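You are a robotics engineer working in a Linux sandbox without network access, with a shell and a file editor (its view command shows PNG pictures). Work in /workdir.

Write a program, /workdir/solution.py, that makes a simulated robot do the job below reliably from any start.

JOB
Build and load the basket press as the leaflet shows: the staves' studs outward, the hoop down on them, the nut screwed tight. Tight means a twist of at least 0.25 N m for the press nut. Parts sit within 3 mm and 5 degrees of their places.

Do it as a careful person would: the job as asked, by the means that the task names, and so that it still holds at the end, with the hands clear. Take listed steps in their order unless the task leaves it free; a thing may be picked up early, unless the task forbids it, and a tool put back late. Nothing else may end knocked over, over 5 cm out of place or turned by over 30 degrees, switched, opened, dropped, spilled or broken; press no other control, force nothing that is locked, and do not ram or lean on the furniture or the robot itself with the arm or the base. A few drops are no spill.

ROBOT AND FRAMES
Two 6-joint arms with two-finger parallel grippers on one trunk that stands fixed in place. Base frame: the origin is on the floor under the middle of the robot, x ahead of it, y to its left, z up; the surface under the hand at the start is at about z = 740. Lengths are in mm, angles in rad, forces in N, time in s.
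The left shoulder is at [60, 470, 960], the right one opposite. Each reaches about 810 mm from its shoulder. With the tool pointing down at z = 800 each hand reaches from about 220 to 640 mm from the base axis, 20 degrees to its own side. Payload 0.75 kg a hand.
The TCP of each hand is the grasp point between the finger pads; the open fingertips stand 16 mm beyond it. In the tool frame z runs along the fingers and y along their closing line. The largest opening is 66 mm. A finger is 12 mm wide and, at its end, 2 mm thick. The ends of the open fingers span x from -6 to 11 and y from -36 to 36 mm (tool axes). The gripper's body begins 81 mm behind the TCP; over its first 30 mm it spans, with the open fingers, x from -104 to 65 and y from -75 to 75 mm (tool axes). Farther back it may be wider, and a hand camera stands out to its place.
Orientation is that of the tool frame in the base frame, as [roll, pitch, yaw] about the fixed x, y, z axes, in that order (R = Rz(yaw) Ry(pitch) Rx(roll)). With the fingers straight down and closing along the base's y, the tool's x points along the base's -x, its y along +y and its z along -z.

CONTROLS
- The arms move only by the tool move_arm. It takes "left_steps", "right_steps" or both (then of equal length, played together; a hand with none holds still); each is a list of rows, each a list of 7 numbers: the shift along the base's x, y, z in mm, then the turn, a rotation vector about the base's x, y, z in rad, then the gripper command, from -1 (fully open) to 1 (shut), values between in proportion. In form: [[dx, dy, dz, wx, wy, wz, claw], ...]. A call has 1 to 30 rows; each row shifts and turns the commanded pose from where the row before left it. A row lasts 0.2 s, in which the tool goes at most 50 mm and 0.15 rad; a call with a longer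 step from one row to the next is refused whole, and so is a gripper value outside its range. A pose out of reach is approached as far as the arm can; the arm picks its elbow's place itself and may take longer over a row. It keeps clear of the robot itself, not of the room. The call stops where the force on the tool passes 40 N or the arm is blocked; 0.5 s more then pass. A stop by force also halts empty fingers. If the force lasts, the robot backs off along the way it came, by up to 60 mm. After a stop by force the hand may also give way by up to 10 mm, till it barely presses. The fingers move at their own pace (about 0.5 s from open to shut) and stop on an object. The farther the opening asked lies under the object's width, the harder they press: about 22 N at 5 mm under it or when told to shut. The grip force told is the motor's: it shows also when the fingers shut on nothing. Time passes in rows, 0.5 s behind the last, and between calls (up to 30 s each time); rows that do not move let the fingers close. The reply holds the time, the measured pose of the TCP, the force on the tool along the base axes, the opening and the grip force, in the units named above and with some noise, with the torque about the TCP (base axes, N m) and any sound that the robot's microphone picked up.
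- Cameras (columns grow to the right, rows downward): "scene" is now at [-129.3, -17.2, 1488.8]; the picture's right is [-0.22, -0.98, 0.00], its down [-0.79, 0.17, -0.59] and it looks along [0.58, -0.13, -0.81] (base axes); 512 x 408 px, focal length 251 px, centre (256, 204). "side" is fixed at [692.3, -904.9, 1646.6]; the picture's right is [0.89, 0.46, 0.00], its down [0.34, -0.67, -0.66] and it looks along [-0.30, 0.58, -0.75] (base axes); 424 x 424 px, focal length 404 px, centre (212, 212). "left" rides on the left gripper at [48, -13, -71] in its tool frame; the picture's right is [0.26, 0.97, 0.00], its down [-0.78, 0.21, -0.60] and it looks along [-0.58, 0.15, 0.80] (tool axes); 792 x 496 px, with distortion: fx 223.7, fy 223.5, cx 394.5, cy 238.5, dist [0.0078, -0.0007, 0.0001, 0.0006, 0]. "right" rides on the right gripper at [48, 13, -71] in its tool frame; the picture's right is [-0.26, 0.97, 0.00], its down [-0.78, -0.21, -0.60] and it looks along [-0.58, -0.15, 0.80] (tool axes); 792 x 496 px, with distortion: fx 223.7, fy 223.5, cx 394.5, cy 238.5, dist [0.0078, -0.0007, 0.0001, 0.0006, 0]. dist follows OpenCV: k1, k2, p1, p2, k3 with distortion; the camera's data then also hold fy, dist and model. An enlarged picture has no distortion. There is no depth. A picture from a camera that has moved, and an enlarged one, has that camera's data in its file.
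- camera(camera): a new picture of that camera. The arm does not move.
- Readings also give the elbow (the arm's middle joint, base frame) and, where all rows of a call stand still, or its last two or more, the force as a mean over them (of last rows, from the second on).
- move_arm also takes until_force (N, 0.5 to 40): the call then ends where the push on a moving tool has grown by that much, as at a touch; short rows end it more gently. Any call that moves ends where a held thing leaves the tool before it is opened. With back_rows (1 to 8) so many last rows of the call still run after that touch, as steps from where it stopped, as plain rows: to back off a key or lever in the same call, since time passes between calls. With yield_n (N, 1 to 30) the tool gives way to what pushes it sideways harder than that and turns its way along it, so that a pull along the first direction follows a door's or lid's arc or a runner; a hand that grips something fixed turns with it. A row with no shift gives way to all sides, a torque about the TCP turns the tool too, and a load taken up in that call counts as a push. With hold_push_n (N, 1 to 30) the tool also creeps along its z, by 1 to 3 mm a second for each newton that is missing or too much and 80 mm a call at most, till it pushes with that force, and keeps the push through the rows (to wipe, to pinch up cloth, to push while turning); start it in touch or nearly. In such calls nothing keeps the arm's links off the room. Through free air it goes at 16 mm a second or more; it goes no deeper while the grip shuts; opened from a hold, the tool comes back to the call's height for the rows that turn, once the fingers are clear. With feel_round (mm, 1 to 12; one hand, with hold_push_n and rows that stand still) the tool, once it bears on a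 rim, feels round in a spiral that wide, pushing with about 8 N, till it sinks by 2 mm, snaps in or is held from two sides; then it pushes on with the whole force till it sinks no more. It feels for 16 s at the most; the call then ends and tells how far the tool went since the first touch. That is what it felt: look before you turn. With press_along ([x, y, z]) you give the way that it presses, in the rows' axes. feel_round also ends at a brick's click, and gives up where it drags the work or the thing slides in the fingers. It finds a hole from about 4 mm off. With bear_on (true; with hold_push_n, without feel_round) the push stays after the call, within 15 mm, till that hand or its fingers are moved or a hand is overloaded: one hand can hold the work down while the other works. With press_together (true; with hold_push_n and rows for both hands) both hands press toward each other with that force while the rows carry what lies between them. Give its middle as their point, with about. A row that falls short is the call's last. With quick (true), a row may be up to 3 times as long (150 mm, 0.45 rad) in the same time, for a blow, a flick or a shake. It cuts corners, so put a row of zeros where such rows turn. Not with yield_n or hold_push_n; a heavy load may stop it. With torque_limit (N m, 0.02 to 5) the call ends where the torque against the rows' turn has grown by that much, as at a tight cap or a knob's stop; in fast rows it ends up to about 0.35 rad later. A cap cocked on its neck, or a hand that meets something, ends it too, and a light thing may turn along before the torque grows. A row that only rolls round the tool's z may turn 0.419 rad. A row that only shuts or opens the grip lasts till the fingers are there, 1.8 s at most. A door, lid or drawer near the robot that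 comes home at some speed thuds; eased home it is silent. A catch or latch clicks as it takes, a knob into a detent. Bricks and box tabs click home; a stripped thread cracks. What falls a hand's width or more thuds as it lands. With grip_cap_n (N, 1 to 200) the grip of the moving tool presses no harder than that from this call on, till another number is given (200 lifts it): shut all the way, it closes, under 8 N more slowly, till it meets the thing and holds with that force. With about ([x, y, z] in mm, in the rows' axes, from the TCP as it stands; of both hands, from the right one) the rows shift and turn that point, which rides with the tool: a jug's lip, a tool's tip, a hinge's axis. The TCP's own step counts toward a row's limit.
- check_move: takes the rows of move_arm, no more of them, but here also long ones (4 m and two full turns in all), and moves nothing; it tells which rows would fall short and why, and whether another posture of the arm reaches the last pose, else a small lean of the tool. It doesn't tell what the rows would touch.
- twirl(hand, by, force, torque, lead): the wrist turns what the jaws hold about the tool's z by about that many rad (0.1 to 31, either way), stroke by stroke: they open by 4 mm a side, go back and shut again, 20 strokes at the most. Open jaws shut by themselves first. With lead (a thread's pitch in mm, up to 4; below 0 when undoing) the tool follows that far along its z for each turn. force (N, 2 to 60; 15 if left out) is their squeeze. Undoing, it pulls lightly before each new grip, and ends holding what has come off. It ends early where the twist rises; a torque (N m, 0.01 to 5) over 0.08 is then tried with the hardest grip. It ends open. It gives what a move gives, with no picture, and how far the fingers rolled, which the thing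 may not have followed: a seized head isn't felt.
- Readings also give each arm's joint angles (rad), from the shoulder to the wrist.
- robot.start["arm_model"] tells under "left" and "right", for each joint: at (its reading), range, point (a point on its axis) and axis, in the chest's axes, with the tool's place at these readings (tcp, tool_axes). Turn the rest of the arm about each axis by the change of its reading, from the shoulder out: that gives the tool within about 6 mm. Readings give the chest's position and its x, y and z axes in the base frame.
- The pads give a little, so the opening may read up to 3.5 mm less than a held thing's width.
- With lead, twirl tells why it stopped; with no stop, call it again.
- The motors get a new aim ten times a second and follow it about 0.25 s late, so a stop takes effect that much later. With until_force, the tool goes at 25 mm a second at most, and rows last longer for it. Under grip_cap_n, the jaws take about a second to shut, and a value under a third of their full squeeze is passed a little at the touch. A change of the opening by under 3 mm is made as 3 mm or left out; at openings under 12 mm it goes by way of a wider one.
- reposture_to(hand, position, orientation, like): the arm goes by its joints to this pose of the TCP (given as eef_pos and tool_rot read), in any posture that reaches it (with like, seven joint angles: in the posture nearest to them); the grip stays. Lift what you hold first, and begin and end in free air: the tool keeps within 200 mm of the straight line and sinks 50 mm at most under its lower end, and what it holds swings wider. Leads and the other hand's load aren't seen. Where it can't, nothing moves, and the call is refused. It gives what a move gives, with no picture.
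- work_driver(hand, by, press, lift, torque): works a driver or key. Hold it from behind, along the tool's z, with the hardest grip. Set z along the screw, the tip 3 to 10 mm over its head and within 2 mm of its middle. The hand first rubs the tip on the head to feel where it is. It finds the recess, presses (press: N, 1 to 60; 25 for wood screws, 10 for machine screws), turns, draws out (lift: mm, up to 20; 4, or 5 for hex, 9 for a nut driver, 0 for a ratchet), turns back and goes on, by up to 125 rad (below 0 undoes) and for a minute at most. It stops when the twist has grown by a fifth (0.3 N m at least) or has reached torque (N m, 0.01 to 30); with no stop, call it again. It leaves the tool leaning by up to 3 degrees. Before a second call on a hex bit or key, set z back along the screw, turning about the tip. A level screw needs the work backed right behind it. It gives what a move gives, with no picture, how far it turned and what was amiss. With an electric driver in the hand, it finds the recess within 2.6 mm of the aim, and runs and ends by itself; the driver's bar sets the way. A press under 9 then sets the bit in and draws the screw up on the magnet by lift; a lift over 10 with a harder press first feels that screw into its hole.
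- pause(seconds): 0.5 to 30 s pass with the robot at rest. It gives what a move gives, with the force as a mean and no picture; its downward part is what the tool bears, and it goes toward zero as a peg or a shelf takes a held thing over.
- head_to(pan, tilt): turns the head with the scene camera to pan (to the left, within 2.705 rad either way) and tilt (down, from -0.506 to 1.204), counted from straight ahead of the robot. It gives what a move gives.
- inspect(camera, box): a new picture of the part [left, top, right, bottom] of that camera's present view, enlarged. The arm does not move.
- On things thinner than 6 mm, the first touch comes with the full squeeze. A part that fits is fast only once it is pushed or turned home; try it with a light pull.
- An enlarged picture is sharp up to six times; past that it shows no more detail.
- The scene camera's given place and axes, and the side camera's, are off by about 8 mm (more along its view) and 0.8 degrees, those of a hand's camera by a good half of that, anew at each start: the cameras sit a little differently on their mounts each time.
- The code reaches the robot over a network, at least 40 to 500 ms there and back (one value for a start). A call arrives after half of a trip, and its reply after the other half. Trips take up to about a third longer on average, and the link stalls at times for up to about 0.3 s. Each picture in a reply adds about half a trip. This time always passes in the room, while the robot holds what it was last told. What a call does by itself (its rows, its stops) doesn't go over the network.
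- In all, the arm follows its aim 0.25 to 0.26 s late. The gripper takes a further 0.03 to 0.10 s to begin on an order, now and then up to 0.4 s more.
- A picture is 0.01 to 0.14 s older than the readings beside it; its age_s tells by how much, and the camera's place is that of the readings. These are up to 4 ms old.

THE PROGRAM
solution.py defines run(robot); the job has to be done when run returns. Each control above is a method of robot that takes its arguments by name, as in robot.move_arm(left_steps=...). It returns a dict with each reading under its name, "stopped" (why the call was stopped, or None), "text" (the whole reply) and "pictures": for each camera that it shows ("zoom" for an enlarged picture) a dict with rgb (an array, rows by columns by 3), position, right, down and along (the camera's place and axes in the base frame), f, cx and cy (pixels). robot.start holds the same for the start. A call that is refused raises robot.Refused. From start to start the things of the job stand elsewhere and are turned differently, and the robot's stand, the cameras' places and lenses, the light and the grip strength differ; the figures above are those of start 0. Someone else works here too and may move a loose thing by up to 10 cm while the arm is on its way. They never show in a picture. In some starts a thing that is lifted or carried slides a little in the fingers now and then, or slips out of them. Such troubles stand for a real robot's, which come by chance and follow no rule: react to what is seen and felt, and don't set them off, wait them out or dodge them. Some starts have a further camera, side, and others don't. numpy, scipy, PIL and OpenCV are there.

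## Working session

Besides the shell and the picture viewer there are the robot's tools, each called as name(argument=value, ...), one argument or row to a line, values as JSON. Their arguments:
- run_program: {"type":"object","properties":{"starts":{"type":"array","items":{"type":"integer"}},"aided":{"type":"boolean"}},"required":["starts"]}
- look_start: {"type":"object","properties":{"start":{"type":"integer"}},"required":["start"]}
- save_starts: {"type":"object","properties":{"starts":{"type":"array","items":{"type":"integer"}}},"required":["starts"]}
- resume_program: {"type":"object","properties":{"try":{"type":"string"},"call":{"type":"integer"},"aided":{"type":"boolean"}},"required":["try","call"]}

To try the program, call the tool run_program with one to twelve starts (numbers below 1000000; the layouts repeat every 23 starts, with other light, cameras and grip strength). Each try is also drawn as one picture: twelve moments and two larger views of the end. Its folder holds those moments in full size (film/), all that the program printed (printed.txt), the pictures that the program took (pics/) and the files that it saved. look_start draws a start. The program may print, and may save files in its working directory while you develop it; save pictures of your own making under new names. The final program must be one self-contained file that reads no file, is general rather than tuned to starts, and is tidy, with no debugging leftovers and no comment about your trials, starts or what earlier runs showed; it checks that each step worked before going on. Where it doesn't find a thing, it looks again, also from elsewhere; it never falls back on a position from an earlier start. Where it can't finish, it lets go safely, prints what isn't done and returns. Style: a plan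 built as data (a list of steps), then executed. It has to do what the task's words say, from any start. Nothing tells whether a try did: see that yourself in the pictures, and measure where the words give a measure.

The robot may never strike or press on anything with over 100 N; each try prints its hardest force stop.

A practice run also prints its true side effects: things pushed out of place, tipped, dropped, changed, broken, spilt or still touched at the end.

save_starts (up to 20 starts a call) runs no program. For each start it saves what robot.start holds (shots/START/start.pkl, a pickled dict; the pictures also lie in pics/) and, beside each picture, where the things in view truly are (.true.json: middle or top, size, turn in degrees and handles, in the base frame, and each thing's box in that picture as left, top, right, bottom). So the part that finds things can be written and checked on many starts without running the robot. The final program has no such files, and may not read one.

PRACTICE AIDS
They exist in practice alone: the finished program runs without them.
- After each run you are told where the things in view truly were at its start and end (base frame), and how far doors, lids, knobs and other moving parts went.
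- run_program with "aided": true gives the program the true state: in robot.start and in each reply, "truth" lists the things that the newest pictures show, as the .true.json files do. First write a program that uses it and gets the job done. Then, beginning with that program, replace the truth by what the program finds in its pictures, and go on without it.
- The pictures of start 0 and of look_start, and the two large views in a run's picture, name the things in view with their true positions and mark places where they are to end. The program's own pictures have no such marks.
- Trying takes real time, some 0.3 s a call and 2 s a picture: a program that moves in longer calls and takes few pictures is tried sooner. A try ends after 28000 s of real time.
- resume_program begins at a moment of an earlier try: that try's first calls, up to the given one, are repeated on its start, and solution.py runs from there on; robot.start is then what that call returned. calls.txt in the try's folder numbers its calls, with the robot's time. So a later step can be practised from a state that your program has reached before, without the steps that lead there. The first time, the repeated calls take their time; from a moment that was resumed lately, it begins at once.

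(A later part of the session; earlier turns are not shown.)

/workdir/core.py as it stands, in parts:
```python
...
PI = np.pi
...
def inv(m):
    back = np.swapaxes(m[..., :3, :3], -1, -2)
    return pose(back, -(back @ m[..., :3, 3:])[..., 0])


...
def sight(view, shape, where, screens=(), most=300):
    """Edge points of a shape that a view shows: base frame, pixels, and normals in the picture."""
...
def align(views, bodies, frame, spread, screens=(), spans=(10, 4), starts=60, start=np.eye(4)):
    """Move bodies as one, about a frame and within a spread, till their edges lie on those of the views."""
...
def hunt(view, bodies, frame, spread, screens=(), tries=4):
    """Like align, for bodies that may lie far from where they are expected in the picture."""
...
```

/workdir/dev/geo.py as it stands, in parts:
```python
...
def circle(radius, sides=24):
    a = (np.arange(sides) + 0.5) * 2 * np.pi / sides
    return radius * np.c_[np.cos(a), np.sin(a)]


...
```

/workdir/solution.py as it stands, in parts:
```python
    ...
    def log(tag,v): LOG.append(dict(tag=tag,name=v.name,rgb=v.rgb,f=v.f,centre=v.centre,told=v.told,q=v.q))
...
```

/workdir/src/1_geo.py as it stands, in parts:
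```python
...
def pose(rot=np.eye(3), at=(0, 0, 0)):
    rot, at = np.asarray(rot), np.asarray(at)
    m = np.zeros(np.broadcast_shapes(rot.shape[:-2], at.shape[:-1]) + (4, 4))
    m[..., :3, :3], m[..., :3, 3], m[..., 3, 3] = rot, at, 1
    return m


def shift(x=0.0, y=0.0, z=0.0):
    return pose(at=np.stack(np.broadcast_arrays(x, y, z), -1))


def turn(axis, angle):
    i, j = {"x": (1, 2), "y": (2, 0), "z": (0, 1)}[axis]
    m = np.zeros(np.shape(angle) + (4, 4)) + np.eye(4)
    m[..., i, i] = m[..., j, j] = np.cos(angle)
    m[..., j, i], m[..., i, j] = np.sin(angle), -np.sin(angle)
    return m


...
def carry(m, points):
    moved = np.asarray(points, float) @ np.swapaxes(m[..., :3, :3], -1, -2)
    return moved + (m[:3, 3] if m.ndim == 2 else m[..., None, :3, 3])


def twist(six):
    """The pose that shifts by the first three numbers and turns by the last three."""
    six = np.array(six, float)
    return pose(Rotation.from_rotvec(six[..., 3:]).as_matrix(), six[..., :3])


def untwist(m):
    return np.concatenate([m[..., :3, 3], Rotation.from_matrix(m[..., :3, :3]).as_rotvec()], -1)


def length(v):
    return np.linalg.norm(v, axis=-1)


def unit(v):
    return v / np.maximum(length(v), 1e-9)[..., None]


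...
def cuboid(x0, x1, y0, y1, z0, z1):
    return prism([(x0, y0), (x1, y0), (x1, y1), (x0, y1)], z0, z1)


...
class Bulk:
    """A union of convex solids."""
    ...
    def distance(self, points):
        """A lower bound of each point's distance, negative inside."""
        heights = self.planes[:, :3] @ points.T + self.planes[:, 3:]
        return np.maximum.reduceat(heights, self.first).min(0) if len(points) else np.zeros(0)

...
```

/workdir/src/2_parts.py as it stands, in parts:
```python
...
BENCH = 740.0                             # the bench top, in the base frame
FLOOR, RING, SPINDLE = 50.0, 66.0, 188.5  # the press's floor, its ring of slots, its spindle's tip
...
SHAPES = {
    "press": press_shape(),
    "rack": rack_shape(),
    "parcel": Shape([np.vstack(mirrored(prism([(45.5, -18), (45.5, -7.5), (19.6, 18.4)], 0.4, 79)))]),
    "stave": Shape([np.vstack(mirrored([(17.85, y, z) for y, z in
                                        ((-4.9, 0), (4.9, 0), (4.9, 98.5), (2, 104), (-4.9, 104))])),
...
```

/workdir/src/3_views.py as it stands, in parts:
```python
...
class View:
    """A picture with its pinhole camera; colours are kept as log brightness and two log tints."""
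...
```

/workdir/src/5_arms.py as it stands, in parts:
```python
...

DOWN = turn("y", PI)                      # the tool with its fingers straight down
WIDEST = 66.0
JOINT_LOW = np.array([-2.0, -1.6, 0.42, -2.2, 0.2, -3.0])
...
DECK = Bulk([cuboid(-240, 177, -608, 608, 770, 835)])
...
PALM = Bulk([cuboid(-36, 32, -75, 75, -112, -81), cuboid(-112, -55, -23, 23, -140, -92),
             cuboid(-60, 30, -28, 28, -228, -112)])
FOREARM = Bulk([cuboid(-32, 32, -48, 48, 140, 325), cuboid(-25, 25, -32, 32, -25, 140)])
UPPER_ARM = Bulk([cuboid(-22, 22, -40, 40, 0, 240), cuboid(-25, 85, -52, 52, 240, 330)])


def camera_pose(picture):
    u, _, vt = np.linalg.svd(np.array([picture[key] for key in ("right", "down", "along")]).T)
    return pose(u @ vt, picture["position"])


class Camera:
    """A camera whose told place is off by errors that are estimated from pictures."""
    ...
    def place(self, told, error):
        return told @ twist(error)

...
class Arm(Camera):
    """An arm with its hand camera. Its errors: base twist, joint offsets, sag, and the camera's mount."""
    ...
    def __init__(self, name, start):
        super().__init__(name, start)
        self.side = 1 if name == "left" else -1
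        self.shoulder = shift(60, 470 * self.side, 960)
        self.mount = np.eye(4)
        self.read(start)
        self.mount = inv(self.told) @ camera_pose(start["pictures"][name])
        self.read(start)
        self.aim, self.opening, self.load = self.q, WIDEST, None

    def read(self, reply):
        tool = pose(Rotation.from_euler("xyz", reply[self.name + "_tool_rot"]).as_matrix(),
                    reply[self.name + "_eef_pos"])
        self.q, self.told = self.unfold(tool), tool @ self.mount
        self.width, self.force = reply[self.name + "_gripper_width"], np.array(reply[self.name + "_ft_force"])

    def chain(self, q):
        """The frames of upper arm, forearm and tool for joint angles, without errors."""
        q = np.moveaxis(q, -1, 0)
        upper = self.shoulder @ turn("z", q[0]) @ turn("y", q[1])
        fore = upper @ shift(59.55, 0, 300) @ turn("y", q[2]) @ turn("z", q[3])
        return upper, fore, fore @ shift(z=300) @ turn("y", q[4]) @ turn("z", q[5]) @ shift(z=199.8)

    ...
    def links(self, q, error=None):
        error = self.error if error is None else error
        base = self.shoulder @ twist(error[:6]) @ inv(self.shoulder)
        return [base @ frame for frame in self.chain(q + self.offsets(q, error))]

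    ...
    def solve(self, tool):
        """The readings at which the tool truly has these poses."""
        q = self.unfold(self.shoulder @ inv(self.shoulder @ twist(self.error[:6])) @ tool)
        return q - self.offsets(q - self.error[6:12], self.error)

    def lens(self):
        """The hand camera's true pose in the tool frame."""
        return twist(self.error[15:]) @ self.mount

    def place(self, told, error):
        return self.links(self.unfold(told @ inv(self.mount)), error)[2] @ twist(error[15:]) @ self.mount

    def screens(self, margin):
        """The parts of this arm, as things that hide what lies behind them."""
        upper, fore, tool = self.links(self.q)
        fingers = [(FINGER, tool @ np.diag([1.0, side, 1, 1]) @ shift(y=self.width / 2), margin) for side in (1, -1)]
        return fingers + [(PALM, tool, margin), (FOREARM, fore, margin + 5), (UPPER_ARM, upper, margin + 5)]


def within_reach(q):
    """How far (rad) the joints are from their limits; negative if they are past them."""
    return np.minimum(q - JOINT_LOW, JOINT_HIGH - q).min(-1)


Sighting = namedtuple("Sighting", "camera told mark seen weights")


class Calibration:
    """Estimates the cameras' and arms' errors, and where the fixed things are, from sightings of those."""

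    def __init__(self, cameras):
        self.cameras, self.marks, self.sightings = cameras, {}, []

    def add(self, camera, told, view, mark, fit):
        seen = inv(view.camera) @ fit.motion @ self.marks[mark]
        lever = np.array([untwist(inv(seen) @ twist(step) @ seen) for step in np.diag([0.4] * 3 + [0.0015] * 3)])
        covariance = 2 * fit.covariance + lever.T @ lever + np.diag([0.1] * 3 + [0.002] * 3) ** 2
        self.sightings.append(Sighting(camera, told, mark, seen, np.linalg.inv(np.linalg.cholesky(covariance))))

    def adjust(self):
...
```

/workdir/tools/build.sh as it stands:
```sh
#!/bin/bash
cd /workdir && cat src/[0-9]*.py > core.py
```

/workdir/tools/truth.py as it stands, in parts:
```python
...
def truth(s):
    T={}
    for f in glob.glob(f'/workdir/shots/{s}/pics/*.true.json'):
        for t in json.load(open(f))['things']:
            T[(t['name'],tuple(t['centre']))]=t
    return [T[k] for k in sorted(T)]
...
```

View /workdir/v/a.png

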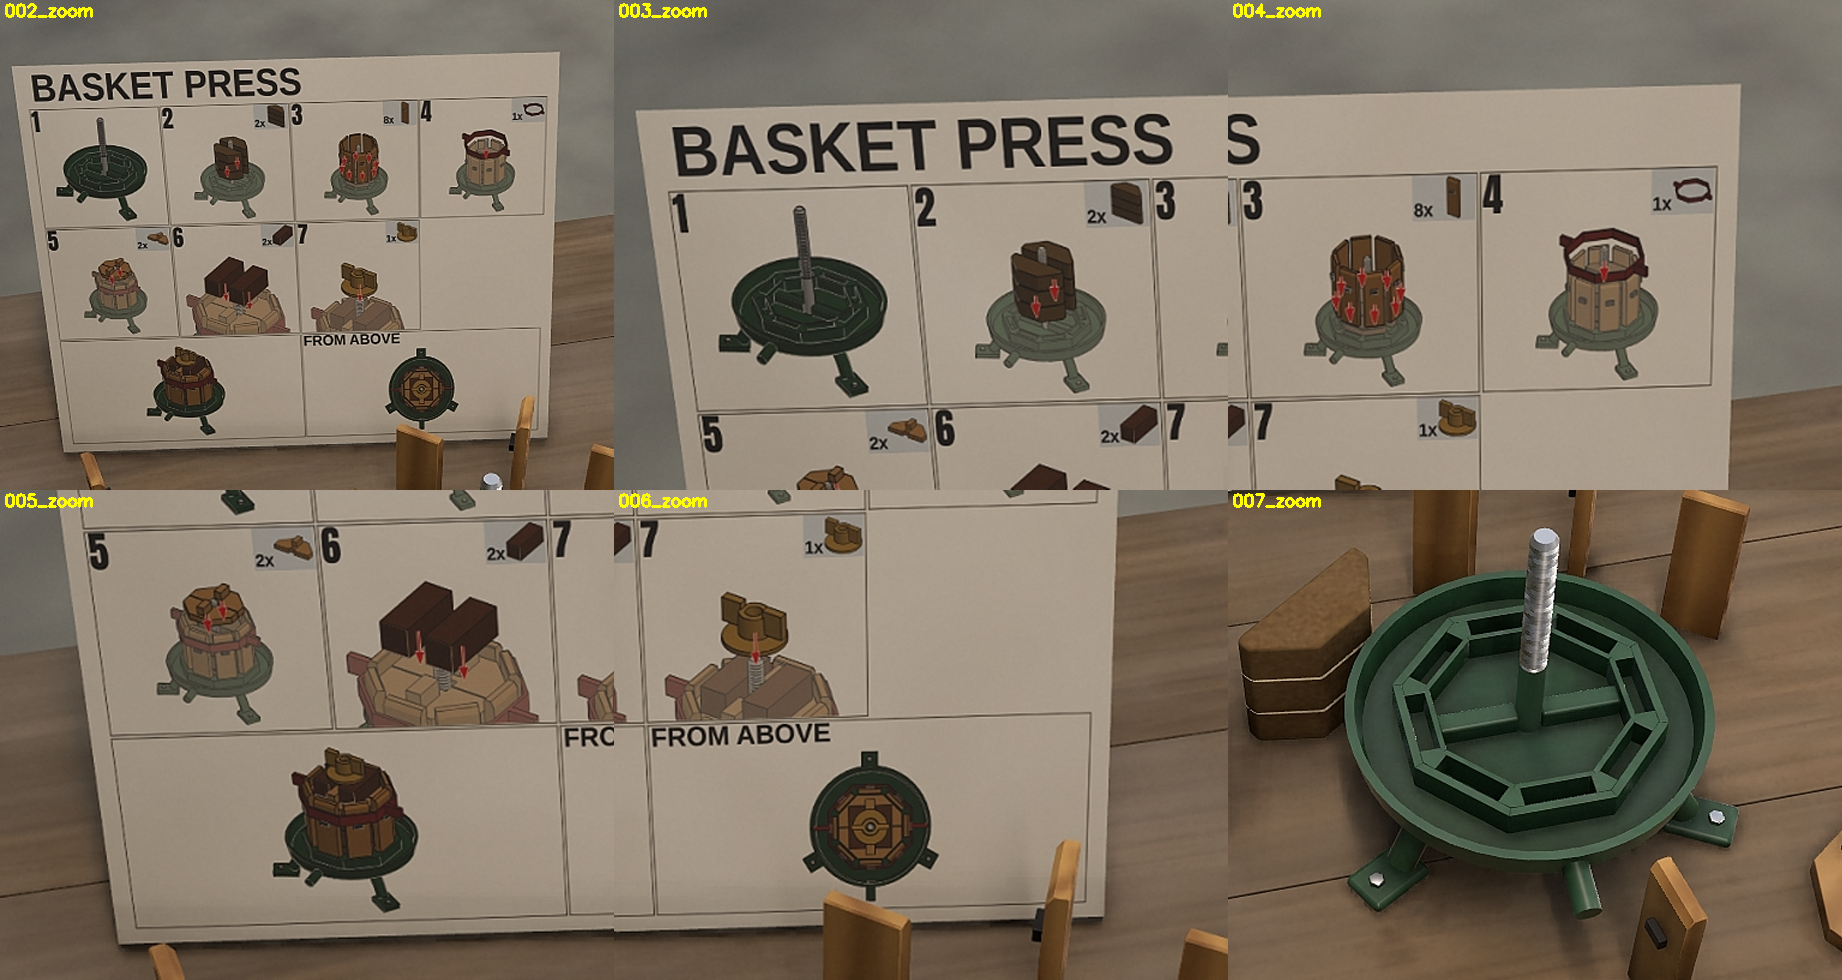

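```bash
cd /workdir && python3 -c "
import pickle,numpy as np
np.set_printoptions(precision=1,suppress=True,linewidth=200)
L,MV=pickle.load(open('runs/009_start0/log.pkl','rb'))
prev=None
for i,(tag,h,c,q,j,f) in enumerate(MV[1:46]):
    if prev is not None: print(tag.ljust(6),'dcmd',np.round((c-prev[0])*1e3).astype(int),'dq',(q-prev[1])*1e3,'lag',(q-c)*1e3,f)
    prev=(c,q)
"
```

```text
go     dcmd [   0   10  186    0 -196    0] dq [  -1.8    2.5  192.6   -1.  -209.5   -3.4] lag [ 1.6 -6.8  7.2  2.9 -2.6 -4.4] [0.4, 0.0, 0.9]
sweep  dcmd [0 0 0 0 0 0] dq [-0.2 -0.   1.4  0.  -1.4 -0.2] lag [ 1.4 -6.8  8.5  2.9 -4.  -4.6] [-0.1, -0.4, 1.6]
sweep  dcmd [4 4 4 4 4 4] dq [-0.7  4.8  4.4  0.3 -0.6  8.4] lag [-3.3 -5.9  8.9 -0.8 -8.6 -0.2] [-1.4, -1.9, -0.1]
sweep  dcmd [4 4 4 4 4 4] dq [4.5 0.  7.8 4.2 0.4 3.8] lag [ -2.8  -9.9  12.7  -0.7 -12.1  -0.4] [0.4, -1.3, 0.1]
sweep  dcmd [4 4 4 4 4 4] dq [2.7 6.1 0.1 5.1 7.8 4.9] lag [-4.  -7.8  8.9  0.5 -8.4  0.5] [-0.4, 0.2, 0.0]
sweep  dcmd [4 4 4 4 4 4] dq [7.1 2.1 2.5 0.2 1.8 4. ] lag [ -0.9  -9.8   7.4  -3.3 -10.6   0.5] [-0.5, -0.4, 0.6]
sweep  dcmd [4 4 4 4 4 4] dq [-0.   2.1  6.1  4.2  1.5  1.1] lag [ -4.9 -11.7   9.5  -3.1 -13.1  -2.4] [0.2, 0.3, 0.8]
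sweep  dcmd [4 4 4 4 4 4] dq [ 5.7  4.  -0.4  4.3  7.3  4.9] lag [ -3.2 -11.7   5.1  -2.9  -9.8  -1.5] [-0.2, 0.1, 0.5]
sweep  dcmd [0 0 0 0 0 0] dq [-0.2 -0.3  2.5 -0.1 -0.8 -0.3] lag [ -3.4 -12.    7.6  -3.  -10.7  -1.7] [0.2, -0.5, 0.7]
sweep  dcmd [-4 -4 -4 -4 -4 -4] dq [-0.   3.   0.   0.8  4.2 -0.3] lag [ 0.6 -5.  11.6  1.7 -2.4  1.9] [-1.9, -1.5, -0.4]
sweep  dcmd [-4 -4 -4 -4 -4 -4] dq [-1.   0.3 -6.1 -1.8  0.7 -1.5] lag [ 3.6 -0.7  9.5  3.9  2.3  4.4] [-1.3, -1.4, -1.2]
sweep  dcmd [-4 -4 -4 -4 -4 -4] dq [-2.5 -0.9  0.8 -3.  -6.5 -1. ] lag [ 5.1  2.3 14.3  4.9 -0.2  7.4] [-0.4, 0.6, 0.3]
sweep  dcmd [-4 -4 -4 -4 -4 -4] dq [ -3.5  -0.1  -3.5 -10.4  -2.3  -3.8] lag [ 5.6  6.2 14.8 -1.5  1.5  7.6] [-0.5, 0.6, -1.0]
sweep  dcmd [-4 -4 -4 -4 -4 -4] dq [-4.2 -1.1 -0.3 -3.  -8.  -7.8] lag [ 5.3  9.1 18.4 -0.5 -2.5  3.9] [-0.1, 1.2, -1.2]
sweep  dcmd [-4 -4 -4 -4 -4 -4] dq [ -5.    1.  -11.2  -2.6  -0.7  -5.4] lag [ 4.3 14.1 11.2  0.9  0.8  2.4] [0.1, 0.4, -0.7]
sweep  dcmd [-4 -4 -4 -4 -4 -4] dq [-6.  -1.1 -6.6 -1.8 -2.4 -5.6] lag [ 2.3 17.   8.6  3.1  2.4  0.8] [0.0, 0.5, -1.5]
sweep  dcmd [-4 -4 -4 -4 -4 -4] dq [-4.9 -5.4 -0.9 -3.1 -4.1 -6.4] lag [ 1.4 15.6 11.7  4.   2.3 -1.6] [1.6, 1.5, -0.3]
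sweep  dcmd [-4 -4 -4 -4 -4 -4] dq [-5.2 -5.7 -4.3 -4.6 -9.2 -4.5] lag [ 0.3 13.9 11.4  3.4 -2.9 -2. ] [1.4, 0.8, -1.0]
sweep  dcmd [-4 -4 -4 -4 -4 -4] dq [-3.3 -1.1 -3.4 -3.   0.5 -2.9] lag [ 0.9 16.8 12.   4.4  1.6 -0.9] [1.7, 1.7, -1.3]
sweep  dcmd [-4 -4 -4 -4 -4 -4] dq [-2.1 -1.1 -4.3 -7.8 -1.3 -3. ] lag [ 2.8 19.7 11.7  0.6  4.3  0.1] [0.1, -0.2, -1.5]
sweep  dcmd [-4 -4 -4 -4 -4 -4] dq [-2.6 -8.9  0.2 -2.6 -6.9 -3.4] lag [ 4.2 14.8 15.9  1.9  1.4  0.8] [1.3, 1.0, -0.5]
sweep  dcmd [0 0 0 0 0 0] dq [ 0.4 -0.6 -0.8 -1.2 -0.2 -0.4] lag [ 4.7 14.2 15.2  0.7  1.1  0.4] [1.7, 1.3, 0.1]
sweep  dcmd [4 4 4 4 4 4] dq [-1.7 -0.9 -1.   3.2 -0.5 -0.3] lag [-1.   9.3 10.1 -0.  -3.3 -3.9] [0.1, -1.1, -1.8]
sweep  dcmd [4 4 4 4 4 4] dq [ 1.4 -0.5  1.   1.6 -1.7  1.2] lag [-3.6  4.8  7.2 -2.5 -9.1 -6.7] [0.8, 0.1, -0.5]
sweep  dcmd [4 4 4 4 4 4] dq [ 3.7  0.3 -0.6  5.3  7.6  4.9] lag [-3.9  1.1  2.5 -1.2 -5.5 -5.8] [1.9, 2.4, 0.3]
sweep  dcmd [4 4 4 4 4 4] dq [4.7 0.1 9.  4.  2.9 6.3] lag [-3.1 -2.8  7.5 -1.2 -6.5 -3.5] [-0.5, 0.4, -0.1]
sweep  dcmd [4 4 4 4 4 4] dq [ 3.3 -1.1  6.8  4.2 -0.2  3.9] lag [ -3.8  -7.9  10.4  -1.  -10.7  -3.5] [0.7, 1.4, 0.6]
sweep  dcmd [4 4 4 4 4 4] dq [5.1 4.1 0.  5.  7.2 4.4] lag [-2.7 -7.8  6.4  0.1 -7.5 -3.2] [-0.6, -1.3, 0.6]
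lead   dcmd [0 0 0 0 0 0] dq [ 6.   2.3 -8.8  3.9  9.8  2.3] lag [ 3.3 -5.5 -2.4  4.   2.2 -0.9] [-0.2, 0.1, 1.5]
lead   dcmd [0 0 0 0 0 0] dq [-1.8 -0.3  9.6  2.  -8.3  3.1] lag [ 1.5 -5.8  7.2  6.  -6.1  2.2] [1.0, 0.9, 1.2]
lead   dcmd [1 1 1 1 1 1] dq [ 4.1 -1.  -5.9 -2.4  8.8 -0.7] lag [ 4.6 -7.8  0.2  2.6  1.7  0.5] [0.5, 0.7, 2.4]
lead   dcmd [0 0 0 0 0 0] dq [-1.5  4.  -5.1  3.3  3.6  1.2] lag [ 3.1 -3.9 -4.9  5.9  5.4  1.8] [0.3, -0.2, 2.3]
lead   dcmd [1 1 1 1 1 1] dq [ 1.2 -0.7 10.8  0.6 -9.3 -2.2] lag [ 3.3 -5.5  4.9  5.6 -4.9 -1.4] [0.7, 1.3, 0.8]
lead   dcmd [0 0 0 0 0 0] dq [-2.5 -0.5 -0.3  1.3  2.3  1.5] lag [ 0.8 -6.   4.6  6.8 -2.6  0.1] [0.6, 1.3, 0.8]
dither dcmd [-2 -2 -2 -2 -2 -2] dq [-0.9 11.5  2.7 -8.2 -6.4 -3.9] lag [ 1.9  7.5  9.3  0.6 -7.  -1.9] [0.7, 1.2, -0.1]
dither dcmd [0 0 0 0 0 0] dq [-3.1 -2.9 -4.9 -0.   7.8 -1.1] lag [-1.2  4.6  4.4  0.6  0.7 -2.9] [0.6, -0.7, -0.3]
dither dcmd [1 1 1 1 1 1] dq [ 2.1  4.5  1.2 -1.1 -2.2  0.2] lag [-0.1  8.1  4.5 -1.6 -2.5 -3.7] [2.3, 1.9, 0.9]
dither dcmd [0 0 0 0 0 0] dq [-1.8 -3.5 -0.6  5.2  2.6 -0.6] lag [-2.   4.6  4.   3.7  0.1 -4.3] [0.0, -0.2, -0.7]
dither dcmd [1 1 1 1 1 1] dq [ 2.1 -4.1  8.4 -0.8 -3.7  2.2] lag [-0.9 -0.5 11.3  1.9 -4.6 -3.1] [-0.2, -0.3, 0.1]
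dither dcmd [0 0 0 0 0 0] dq [ 0.4  6.  -1.3 -1.6  2.9  0.6] lag [-0.5  5.5 10.   0.3 -1.7 -2.5] [-0.9, -0.9, -1.3]
go     dcmd [ 408  336 -747   -2  405  408] dq [ 411.4  332.  -752.9   -7.3  405.9  410.6] lag [ 3.2  1.5  3.9 -5.  -0.6  0.3] [-2.9, -6.6, -3.3]
go     dcmd [   0  -29  453    0 -425    0] dq [   0.5   -8.8  461.1    0.4 -429.5    2.5] lag [ 3.7 21.5 11.7 -4.6 -5.6  2.8] [3.6, 5.2, 0.3]
sweep  dcmd [0 0 0 0 0 0] dq [ 0.  -0.2 -0.4  0.   0.6 -0. ] lag [ 3.7 21.4 11.3 -4.6 -5.   2.8] [2.7, 5.3, -0.1]
sweep  dcmd [4 4 4 4 4 4] dq [ 2.4 -1.4  7.3  0.5 -0.1  4.4] lag [ 2.1 16.  14.7 -8.1 -9.1  3.2] [2.1, 4.0, -0.6]
```

```bash
cd /workdir/src && cat >> 2_parts.py <<'E'
DOWN = turn("y", PI)                      # the tool with its fingers straight down
PAD = np.array([4.0, 0.0, 9.0])           # the middle of the finger pads, in the tool frame

Grasp = namedtuple("Grasp", "pose width gap cost")
Kind = namedtuple("Kind", "grasps seats twins rests entries")


def pinches(point, heading, width, gap, leans, cost=0.0):
    """Grasps with the pads at a point of a part: both ways round, leaning about the closing line."""
    return [Grasp(shift(*point) @ turn("z", heading + flip) @ DOWN @ turn("y", np.radians(lean)) @ shift(*-PAD),
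                  width, gap, cost) for flip in (0, PI) for lean in leans]


def about(z, motion):
    return shift(z=z) @ motion @ shift(z=-z)


LEANS = range(-60, 61, 15)
SAME, HALF_TURN = np.eye(4), turn("z", PI)

# grasps: in the part's frame. seats: its places in the press's frame. twins: motions that leave it alike.
# rests: how it can lie on the bench. entries: where it may hover before it goes in, from its seat.
KINDS = {
    "parcel": Kind(
        [g for x in (-15, 0, 15) for g in pinches((x, 0, 70), 0, 37, 5, LEANS, 0.3 * (x != 0))],
        [turn("z", side * PI / 2) @ shift(0, 27.5, FLOOR) for side in (1, -1)],
        [SAME, about(39.7, turn("y", PI))], [SAME], [(0, 16, 34), (0, 6, 100)]),
    "stave": Kind(
        pinches((0, 0, 92), 0, 10, 7, LEANS) + pinches((0, 0, 91), PI / 2, 36, 5, range(-75, 76, 15), 1.0)
        + [g for y in (-4, 4) for g in pinches((0, y, 88), PI / 2, 36, 5, (-135, -120, -105, -90, -60, -45, 45, 60,
                                                                              90, 105, 120, 135), 1.5)],
        [turn("z", k * PI / 4) @ shift(0, 57, FLOOR) for k in range(8)],
        [SAME], [SAME, shift(0, 52, 4.9) @ turn("x", PI / 2), shift(0, -52, 4.9) @ turn("x", 0.072 - PI / 2)],
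        [(0, 18, 36), (0, 0, 40), (0, 0, 120)]),
    "hoop": Kind(
        [g for x in (-77, 77) for g in pinches((x, 0, 9.5), 0, 6, 6, LEANS)],
        [turn("z", PI / 2) @ shift(z=FLOOR + 74)],
        [SAME, HALF_TURN], [SAME], [(0, 0, 50), (0, 0, 80)]),
    "board": Kind(
        pinches((0, 6, 22), PI / 2, 13.4, 6, LEANS),
        [turn("z", side * PI / 2) @ shift(0, 25.5, FLOOR + 80) for side in (1, -1)],
        [SAME], [SAME], [(0, 14, 42), (0, 0, 75)]),
    "block": Kind(
        [g for y in (-21, 21) for g in pinches((0, y, 24.5), PI / 2, 26, 3, LEANS)]
        + pinches((0, 0, 16), PI / 2, 26, 6, LEANS),
        [shift(0, side * 21.5, FLOOR + 92) @ turn("z", PI / 2) for side in (1, -1)],
        [SAME, HALF_TURN], [SAME], [(0, 0, 62)]),
    "nut": Kind(
        pinches((0, 0, 16), 0, 26, 6, LEANS),
        [shift(z=SPINDLE - 2)],
        [turn("z", k * PI / 6) for k in range(12)], [SAME], [(0, 0, 22)]),
}


E
python3 - <<'E'
s=open('5_arms.py').read()
s=s.replace('DOWN = turn("y", PI)                      # the tool with its fingers straight down\n','')
s=s.replace('''        self.aim, self.opening, self.load = self.q, WIDEST, None
''','''        self.lags = np.array([(3, 15, 12, 2, 1, 2), (-3, -9, 7, -2, -8, -2)]) / 1000
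        self.aim, self.opening, self.load = self.q - self.lags.mean(0), WIDEST, None
        self.home = shift(260, 400 if name == "left" else -520, 1120) @ DOWN
''')
s=s.replace('''        return fingers + [(PALM, tool, margin), (FOREARM, fore, margin + 5), (UPPER_ARM, upper, margin + 5)]
''','''        return fingers + [(PALM, tool, margin), (FOREARM, fore, margin + 5), (UPPER_ARM, upper, margin + 5)]

    def balls(self, q, opening):
        """Balls that stand for the hand and forearm: their middles for each row of readings, and radii."""
        _, fore, tool = self.links(q)
        fingers = SKIN + (0, 1, 0) * np.reshape(opening, (-1, 1, 1)) / 2
        hand = np.vstack([HAND_BALLS, (*carry(self.lens(), (0, 0, -8)), 15)])
        middles = [carry(tool, fingers), carry(tool, fingers * (1, -1, 1)), carry(tool, hand[:, :3]),
                   carry(fore, ARM_BALLS[:, :3])]
        return np.concatenate(middles, 1), np.r_[np.zeros(2 * len(SKIN)), hand[:, 3], ARM_BALLS[:, 3]]

    def aim_for(self, q):
        """The aim that should bring the readings to q, given each joint's lag when falling and rising."""
        way = q - self.q
        lag = np.where(way > 0, self.lags[1], self.lags[0])
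        share = np.clip(np.abs(way) / 0.003, 0, 1)
        return q - share * lag - (1 - share) * (self.q - self.aim)

    def learn(self, way):
        """Note the lags after a move through free air; way is how far each joint went last."""
        for lags, moved in zip(self.lags, (way < -0.005, way > 0.005)):
            lags[moved] += 0.6 * (self.q - self.aim - lags)[moved]
''')
s=s.replace('''UPPER_ARM = Bulk([cuboid(-22, 22, -40, 40, 0, 240), cuboid(-25, 85, -52, 52, 240, 330)])
''','''UPPER_ARM = Bulk([cuboid(-22, 22, -40, 40, 0, 240), cuboid(-25, 85, -52, 52, 240, 330)])
SKIN = np.array([(x, y, z) for z in (16, 10, 3, -5, -13, -21, -29, -38, -48, -58, -70)
                 for x in np.linspace(np.interp(-z, (-16, 58), (-0.5, -23)), np.interp(-z, (-16, 50), (10, 24)), 5)
                 for y in (np.interp(-z, (-16, 58), (0, 7)), np.interp(-z, (-16, 38), (2.2, 26.5)))])
HAND_BALLS = np.array([(x, y, -97, 17) for x in (-20, 16) for y in range(-60, 61, 15)]
                      + [(-82, 0, -116, 31), (-48, 0, -122, 18), (40, 0, -95, 14)]
                      + [(0, 0, z, 33) for z in (-130, -155, -180, -205)])
ARM_BALLS = np.array([(0, 0, z, 50 if z > 140 else 35) for z in range(20, 301, 28)])
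''')
open('5_arms.py','w').write(s)
E
cat > 6_rig.py <<'E'
class Trouble(Exception):
    """A step did not go as planned."""


class Rig:
    """The robot: its moves, in calibrated terms, and its pictures."""

    def __init__(self, robot):
        self.robot = robot
        self.scene = Camera("scene", robot.start)
        self.right, self.left = self.arms = [Arm(name, robot.start) for name in ("right", "left")]
        self.calibration = Calibration([self.scene, *self.arms])

    def play(self, arm, aims, opening=None, **options):
        """Send a list of joint aims as rows; tells why the arm was stopped, if it was."""
        arm.opening = arm.opening if opening is None else min(opening, WIDEST)
        tools = arm.chain(np.array([arm.aim, *aims]))[2]
        rows = np.c_[np.diff(tools[:, :3, 3], axis=0), untwist(tools[1:] @ inv(tools[:-1]))[:, 3:],
                     np.full(len(aims), 1 - 2 * arm.opening / WIDEST)]
        for first in range(0, len(rows), 30):
            reply = self.robot.move_arm(**{arm.name + "_steps": rows[first:first + 30].tolist()}, **options)
            arm.read(reply)
            if reply["stopped"]:
                arm.aim = arm.q - arm.lags.mean(0)
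                return reply["stopped"]
        arm.aim = aims[-1]
        return None

    def sweep(self, arm, stops, opening=None):
        """Go by the joints through a list of readings, easing into each."""
        aims, before = [arm.aim], arm.q
        for q in stops:
            goal = q - np.where(q > before, arm.lags[1], arm.lags[0])
            tools = arm.chain(np.linspace(aims[-1], goal, 9))[2]
            steps = untwist(inv(tools[:-1]) @ tools[1:])
            count = int(12 * max(length(steps[:, :3]).max() / 42, length(steps[:, 3:]).max() / 0.135)) + 2
            ease = np.arange(1, count + 1)[:, None] / count
            aims += list(aims[-1] + (goal - aims[-1]) * ease ** 2 * (3 - 2 * ease))
            way, before = q - before, q
        stopped = self.play(arm, aims[1:] + aims[-1:], opening)
        if stopped:
            raise Trouble(f"the {arm.name} arm was stopped on its way: {stopped}")
        arm.aim = np.clip(arm.aim, arm.q - 0.03, arm.q + 0.03)
        arm.learn(way)

    def glide(self, arm, tool, step=8.0, free=True, opening=None, **options):
        """Move the tool in a straight line; free tells that it is to touch nothing."""
        start, before = arm.tool(), arm.q
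        whole = untwist(inv(start) @ tool)
        count = int(max(length(whole[:3]) / step, length(whole[3:]) / (0.012 * step))) + 1
        path = arm.solve(start @ twist(whole * np.arange(1, count + 1)[:, None] / count))
        aims = path + arm.aim_for(path[-1]) - path[-1]
        stopped = self.play(arm, [*aims, aims[-1]], opening, **options)
        if free and not stopped:
            arm.learn(path[-1] - before)
        return stopped

    def settle(self, arm, tool, point, sideways, upright=2.0, tries=5):
        """Bring a point of the tool to within some mm of where it is in that pose; tells if it got there."""
        for left in range(tries, -1, -1):
            miss = carry(arm.tool(), point) - carry(tool, point)
            if length(miss[:2]) < sideways and abs(miss[2]) < upright:
                return True
            if left:
                self.glide(arm, tool)
        return False

    def grip(self, arm, opening, rows=1):
        """Move only the fingers, over so many rows."""
        for part in np.linspace(arm.opening, opening, rows + 1)[1:]:
            self.play(arm, [arm.aim], part)

    def shoot(self, camera, low, high):
        """An enlarged picture of a box in a camera's view."""
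        zoom = np.clip((camera.size / np.maximum(high - low, 1)).min(), 1, 6)
        half = camera.size / zoom / 2
        middle = np.clip((low + high) / 2, half, camera.size - half)
        box = np.r_[middle - half, middle + half].round().astype(int).tolist()
        picture = self.robot.inspect(camera=camera.name, box=box)["pictures"]["zoom"]
        camera.told = camera_pose(picture)
        screens = [(DECK, SAME, 3)]
        for arm in self.arms:
            screens += arm.screens(1.5)[:2] if arm is camera else arm.screens(6)
        return View(picture["rgb"], picture["f"], (picture["cx"] - 0.5, picture["cy"] - 0.5),
                    camera.place(camera.told, camera.error), screens)

    def look(self, camera, points, margin=12):
        return self.shoot(camera, *camera.box(points, margin))

    def panorama(self):
        """The whole bench as the head camera sees it, joined from enlarged tiles."""
        low, high = self.scene.box(cuboid(170, 800, -850, 520, BENCH, BENCH + 110), 0)
        tile = self.scene.size / 4
        counts = np.ceil((high - low) / tile).astype(int)
        low = np.clip((low + high - counts * tile) / 2, 0, self.scene.size - counts * tile).round()
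        rows = [[self.shoot(self.scene, low + tile * (i, j), low + tile * (i + 1, j + 1)) for i in range(counts[0])]
                for j in range(counts[1])]
        first = rows[0][0]
        return View(np.vstack([np.hstack([view.rgb for view in row]) for row in rows]),
                    first.f, first.centre, first.camera, first.screens)


E
cat > 7_plan.py <<'E'
# ---------------------------------------------------------------- keeping clear, and choosing grasps

class Thing:
    def __init__(self, kind, where):
        self.kind, self.shape, self.where, self.seat = kind, SHAPES[kind], where, None

    def body(self):
        return self.shape, self.where

    def corners(self):
        return carry(self.where, self.shape.corners)


Load = namedtuple("Load", "thing grasp held")      # held: the part's pose in the tool frame
Move = namedtuple("Move", "cost thing arm grasp goal entry")


def gaps(middles, radii, obstacles, most=40.0):
    """For rows of balls, the least gap to any obstacle (bulk, pose) and to the bench."""
    least = np.minimum(most, (middles[..., 2] - radii).min(1) - BENCH)
    low, high = (middles - radii[:, None]).min(1), (middles + radii[:, None]).max(1)
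    for bulk, where in obstacles:
        corners = carry(where, bulk.corners)
        rows = np.flatnonzero(((low < corners.max(0) + most) & (high > corners.min(0) - most)).all(1))
        if len(rows):
            local = carry(inv(where), middles[rows])
            boxed = np.maximum(bulk.low - local, local - bulk.high).max(2)
            row, ball = np.nonzero(boxed - radii < least[rows, None])
            np.minimum.at(least, rows[row], bulk.distance(local[row, ball]) - radii[ball])
    return least


def clearance(arm, q, opening, obstacles, load=None):
    """How far the hand, forearm and load keep from everything, for rows of readings."""
    middles, radii = arm.balls(q, opening)
    if load:
        points = load.thing.shape.points[::2]
        middles = np.concatenate([middles, carry(arm.tool(q) @ load.held, points)], 1)
        radii = np.r_[radii, np.zeros(len(points))]
    return gaps(middles, radii, obstacles)


def route(arm, goal, opening, obstacles):
    """Readings to pass through on the way to a goal, well above the bench and clear of everything."""
    ends = np.array([arm.q, goal])
    tips = carry(arm.tool(ends), [(0, 0, 110), (0, 0, 0), (0, 70, -90)])
    room = clearance(arm, ends, opening, obstacles, arm.load)
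    known = {}

    def free(a, b):
        if (*a, *b) not in known:
            q = np.linspace(a, b, int(np.abs(b - a).max() / 0.02) + 2)
            away = length(carry(arm.tool(q), [(0, 0, 110), (0, 0, 0), (0, 70, -90)])[:, None] - tips).max(2)
            need = np.minimum(25, (np.minimum(room, 25) - 2 + 0.12 * away).min(1))
            low = np.minimum(BENCH + 135, (tips[:, 1, 2] - 5 + 0.8 * np.maximum(away - 25, 0)).min(1))
            known[(*a, *b)] = ((arm.tool(q)[:, 2, 3] > low).all()
                               and all((clearance(arm, q[k::3], opening, obstacles, arm.load) > need[k::3]).all()
                                       for k in range(min(3, len(q)))))
        return known[(*a, *b)]

    def detours(q):
        tool = arm.tool(q)
        inward = unit((arm.shoulder - tool)[:3, 3] * (1, 1, 0))
        steps = [inward * back + (0, 0, up) for up in (45, 90, 140, 200, 260) for back in (0, 50, 120, 200)]
        found = arm.solve(pose(at=steps) @ tool)
        return [q, *found[within_reach(found) > -0.05]]

    def effort(stops):
        return length(np.diff([arm.q, *stops], axis=0) * (1, 1.5, 1, 0.4, 0.4, 0.1)).sum() + 0.05 * len(stops)

    for middle in ([], [arm.solve(arm.home)]):
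        ways = [[q for q in (a, *middle, b) if q is not arm.q and q is not goal] + [goal]
                for a in detours(arm.q) if free(arm.q, a) for b in detours(goal) if free(b, goal)]
        for stops in sorted(ways, key=effort):
            if all(free(a, b) for a, b in zip([arm.q, *stops], stops)):
                return stops
    raise Trouble(f"the {arm.name} arm finds no free way")


def backed(tool, mm=48):
    return tool @ shift(z=-mm)


def strain(arm, tools):
    """A cost of tool poses from reach and lean alone; infinite if they cannot be used."""
    q, lifted, back = (arm.solve(t) for t in (tools, shift(z=25) @ tools, backed(tools)))
    spare = np.minimum(np.minimum(within_reach(q), within_reach(lifted)), within_reach(back))
    lean = np.arccos(np.clip(-tools[..., 2, 2], -1, 1))
    cost = 0.6 * lean ** 2 + 4 * np.maximum(0.2 - spare, 0)
    return np.where((spare > 0) & (lean < 1.15) & (np.abs(back - q).max(-1) < 0.9), cost, np.inf)


def crowding(arm, tool, grasp, obstacles, least):
    """A cost of how near the open hand comes to other things as it closes in on this pose."""
    q = arm.solve(backed(tool, np.array([0, 12, 28, 48])))
    middles, radii = arm.balls(q, grasp.width + 2 * grasp.gap)
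    if (middles[..., 2] - radii).min() < BENCH + 1:
        return np.inf
    gap = gaps(middles + (0, 0, 50), radii, [(bulk, shift(z=50) @ where) for bulk, where in obstacles]).min()
    return 0.08 * max(12 - gap, 0) if gap > least else np.inf


E
cd /workdir && tools/build.sh && python3 -c "import core"
```

```text
(no output)
```

```bash
cd /workdir && cat > dev/harness.py <<'E'
"""Dev only: cached calibration, truth, logging."""
import sys, pickle, glob, os, time
sys.path[:0]=['/workdir','/workdir/tools']
import numpy as np, cv2
import core
from core import *
np.set_printoptions(precision=2,suppress=True,linewidth=190)
LOGF=None; COUNT=[0]
def say(*a):
    global LOGF
    if LOGF is None: LOGF=open('log.txt','w')
    print(*a,file=LOGF,flush=True)
def six(m): return untwist(m)*[1,1,1,57.3,57.3,57.3]
def key(start): return tuple(np.round(start['pictures']['scene']['position'],0))+(round(start['pictures']['scene']['f']),)
def cached(rig,start):
    for f in sorted(glob.glob('/workdir/runs/*/survey.pkl')):
        d=pickle.load(open(f,'rb'))
        if key(d['start'])==key(start):
            for c in rig.calibration.cameras:
                c.error=d['errors'][c.name]
                if c.name!='scene': c.mount=Arm(c.name,d['start']).mount; c.read(start)
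            rig.calibration.marks=d['marks']; return d
def layout_of(start):
    import json
    best=None
    for s in range(23):
        d=pickle.load(open(f'/workdir/shots/{s}/start.pkl','rb'))
        e=np.abs(np.array(d['left_eef_pos'])-start['left_eef_pos']).sum()+np.abs(np.array(d['right_eef_pos'])-start['right_eef_pos']).sum()
        if best is None or e<best[0]: best=(e,s)
    return best[1]
def true_pose(t):
    n=t['name'].split()[1]; x,y,z=t['centre']
    W=shift(x,y,t['foot_top_z'][0])@turn('z',np.radians(t['yaw']))
    if n=='stave':
        if t['tilt']>45: W=W@turn('z',np.pi/2)@KINDS['stave'].rests[1]@turn('z',0)
        else: W=W@turn('z',np.pi)@shift(0,-2.5,0)
    return n,W
def truth_things(s):
    from truth import truth
    return [Thing(*true_pose(t)) for t in truth(s)]
def overlay(view,bodies,screens=(),col=(0,255,255),img=None):
    if img is None:
        img=view.rgb[...,::-1].astype(float); img=np.clip(img*np.clip(115/np.median(img[...,1]),1,3),0,255).astype(np.uint8).copy()
    for k,(sh,W) in enumerate(bodies):
        for p in sight(view,sh,W,[(s,w,0) for j,(s,w) in enumerate(bodies) if j!=k]+list(screens),3000)[1]:
            cv2.circle(img,tuple((p*16).round().astype(int)),10,col,-1,cv2.LINE_AA,4)
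    return img
def save(tag,img):
    COUNT[0]+=1; cv2.imwrite('o%03d_%s.jpg'%(COUNT[0],tag),img,[cv2.IMWRITE_JPEG_QUALITY,90]); return COUNT[0]
E
cat > solution.py <<'E'
import sys
sys.path.insert(0,'/workdir/dev')
from harness import *
def run(robot):
    rig=Rig(robot); cached(rig,robot.start); things=truth_things(layout_of(robot.start)); arm=rig.right
    P=rig.calibration.marks['press']; KEEP=[]
    def obstacles(without=()):
        return [(t.shape.bulk,t.where) for t in things if t not in without]+[(SHAPES[m].bulk,W) for m,W in rig.calibration.marks.items()]+[(DECK,SAME)]
    def travel(tool,opening,without=()):
        t0=time.time(); st=route(arm,arm.solve(tool),opening,obstacles(without)); say('route',len(st),round(time.time()-t0,2))
        rig.sweep(arm,st,opening)
    def keep(tag,v,**k): KEEP.append(dict(tag=tag,rgb=v.rgb,f=v.f,centre=v.centre,camera=v.camera,tool=arm.tool(),width=arm.width,**k))
    rig.sweep(rig.left,[rig.left.solve(rig.left.home)]); rig.sweep(arm,[arm.solve(arm.home)])
    travel(shift(520,-200,1000)@DOWN,66)
    for pts in([(630,-250,770),(620,-150,830)],[(690,-90,840),(700,10,900)]):
        v=rig.look(arm,np.array(pts),10); save('leaf',overlay(v,[]))
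    order=[(232,-226,2),(468,-326,4),(524,-269,3),(520,-189,5)]
    for x,y,k in order:
        th=min(things,key=lambda t:length(t.where[:2,3]-(x,y))); seat=P@KINDS['stave'].seats[k]
        G=[g for g in KINDS['stave'].grasps if g.width==10 and g.pose[1,1]>0]
        c=[strain(arm,th.where@g.pose)+strain(arm,seat@g.pose)+crowding(arm,th.where@g.pose,g,obstacles([th]),2) for g in G]
        g=G[np.argmin(c)]; say('==',k,np.array(c))
        travel(backed(th.where@g.pose),40)
        v=rig.look(arm,th.corners()); fr=th.where@shift(z=52)
        f=hunt(v,[th.body()],fr,(5,5,1,.005,.005,.05)); say('locate',round(f.share,2),f.count,six(inv(fr)@f.motion@fr))
        th.where=f.motion@th.where; save('loc',overlay(v,[th.body()])); keep('loc',v,W=th.where)
        tool=th.where@g.pose
        rig.glide(arm,backed(tool,20),opening=24); say('pre',six(inv(backed(tool,20))@arm.tool()))
        say(rig.settle(arm,tool,PAD,1.2,1.5),'at',six(inv(tool)@arm.tool()))
        rig.grip(arm,0); say('closed',arm.width,six(inv(tool)@arm.tool()))
        arm.load=Load(th,g,inv(g.pose)); held=inv(arm.tool())@th.where; say('expected',six(g.pose@held))
        rig.glide(arm,shift(z=30)@tool); say('lifted',arm.width,arm.force)
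        def inhand(v):
            W=arm.tool()@arm.load.held; fr=arm.tool()@shift(*PAD)
            f=align([v],[(th.shape,W)],fr,(2.5,1,2.5,.02,.04,.03),spans=(16,8,4))
            arm.load=Load(th,g,inv(arm.tool())@f.motion@W); say('inhand',round(f.share,2),f.count,six(g.pose@arm.load.held),np.sqrt(np.diag(f.covariance))*[1,1,1,57,57,57])
            return f.motion@W
        v=rig.look(arm,carry(arm.tool()@arm.load.held,th.shape.corners),8); W=inhand(v); save('held',overlay(v,[(th.shape,W)])); keep('held',v,W=W)
        v=rig.look(rig.scene,carry(W,th.shape.corners),15); save('side',overlay(v,[(th.shape,W)])); keep('scene',v,W=W)
        travel(seat@shift(0,0,40)@inv(arm.load.held),0,[th])
        fix=SAME
        def both():
            W=arm.tool()@arm.load.held
            v=rig.look(arm,carry(W,th.shape.corners),22); W=inhand(v)
            others=[t.body() for t in things if t.seat is not None]
            f=align([v],[(SHAPES['press'],P)]+others,seat@shift(z=16),(1.5,1.5,1.5,.004,.004,.004),[(th.shape,W,1.5)])
            say('press',round(f.share,2),f.count,six(inv(seat@shift(z=16))@f.motion@seat@shift(z=16)),'foot',six(inv(f.motion@seat)@W))
            save('both',overlay(v,[(th.shape,W),(SHAPES['press'],f.motion@P)])); keep('both',v,W=W,P=f.motion@P)
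            return f.motion
        fix=both()
        foot=lambda: six(inv(fix@seat)@arm.tool()@arm.load.held)
        goal=lambda z: fix@seat@shift(z=z)@inv(arm.load.held)
        rig.glide(arm,goal(21),step=5); say('21',foot(),arm.force)
        for i in range(4):
            if length(foot()[:2])<.7: break
            rig.glide(arm,goal(21),step=5); say('21',foot(),arm.force)
        fix=both()
        for z in(11,4,-2):
            s=rig.glide(arm,goal(z),step=3,free=False); say(z,s,foot(),arm.force)
            if foot()[2]>z+3.5: break
        fix=both()
        rig.grip(arm,20); say('open',foot())
        th.where=seat; th.seat=k; arm.load=None
        rig.glide(arm,backed(arm.tool(),40))
        v=rig.look(rig.scene,carry(P,SHAPES['press'].corners),0); save('end',overlay(v,[]))
    pickle.dump(KEEP,open('keep.pkl','wb'))
E
```

```text
(no output)
```

run_program(
  starts=[0],
)

```text
start 0: the program ran to its end; ended at 207 s after 108 calls; force stops 0; side effects: none; picture: runs/011_start0/film.png
truly, at the start (base frame, mm): oak stave middle [308.0, 195.0, 792.0], turned -113.0 degrees; oak stave middle [306.0, 292.0, 792.0], turned 86.0 degrees; oak stave middle [524.0, -269.0, 792.0], turned 156.0 degrees; oak stave middle [520.0, -189.0, 792.0], turned 50.0 degrees; oak stave middle [243.0, 203.0, 792.0], turned -15.0 degrees; oak stave middle [534.0, 56.0, 792.0], turned 10.0 degrees; oak stave middle [232.0, -226.0, 792.0], turned -169.0 degrees; oak stave middle [468.0, -326.0, 792.0], turned 54.0 degrees; iron hoop middle [488.0, -524.0, 748.0], turned -27.0 degrees; pomace parcel middle [456.0, -104.0, 780.0], turned 126.0 degrees; half board middle [280.0, -364.0, 753.0], turned -55.0 degrees; press block middle [271.0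, -708.0, 753.0], turned 79.0 degrees; pomace parcel middle [312.0, 92.0, 780.0], turned -75.0 degrees; half board middle [259.0, -561.0, 753.0], turned -21.0 degrees; press block middle [420.0, -699.0, 753.0], turned -32.0 degrees; press nut middle [236.0, -14.0, 756.0], turned 87.0 degrees
truly, at the end (base frame, mm): oak stave middle [308.0, 195.0, 792.0], turned -113.0 degrees; oak stave middle [306.0, 292.0, 792.0], turned 86.0 degrees; oak stave middle [338.0, -242.0, 842.0], turned -46.0 degrees; oak stave middle [422.0, -242.0, 842.0], turned 45.0 degrees; oak stave middle [243.0, 203.0, 792.0], turned -15.0 degrees; oak stave middle [534.0, 56.0, 792.0], turned 10.0 degrees; oak stave middle [321.0, -200.0, 842.0], turned -90.0 degrees; oak stave middle [376.0, -237.0, 852.0], turned -1.0 degrees; iron hoop middle [488.0, -524.0, 748.0], turned -27.0 degrees; pomace parcel middle [456.0, -104.0, 780.0], turned 126.0 degrees; half board middle [280.0, -364.0, 753.0], turned -55.0 degrees; press block middle [271.0, -708.0, 753.0], turned 79.0 degrees; pomace parcel middle [312.0, 92.0, 780.0], turned -75.0 degrees; half board middle [259.0, -561.0, 753.0], turned -21.0 degrees; press block middle [420.0, -699.0, 753.0], turned -32.0 degrees; press nut middle [236.0, -14.0, 756.0], turned 87.0 degrees
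```

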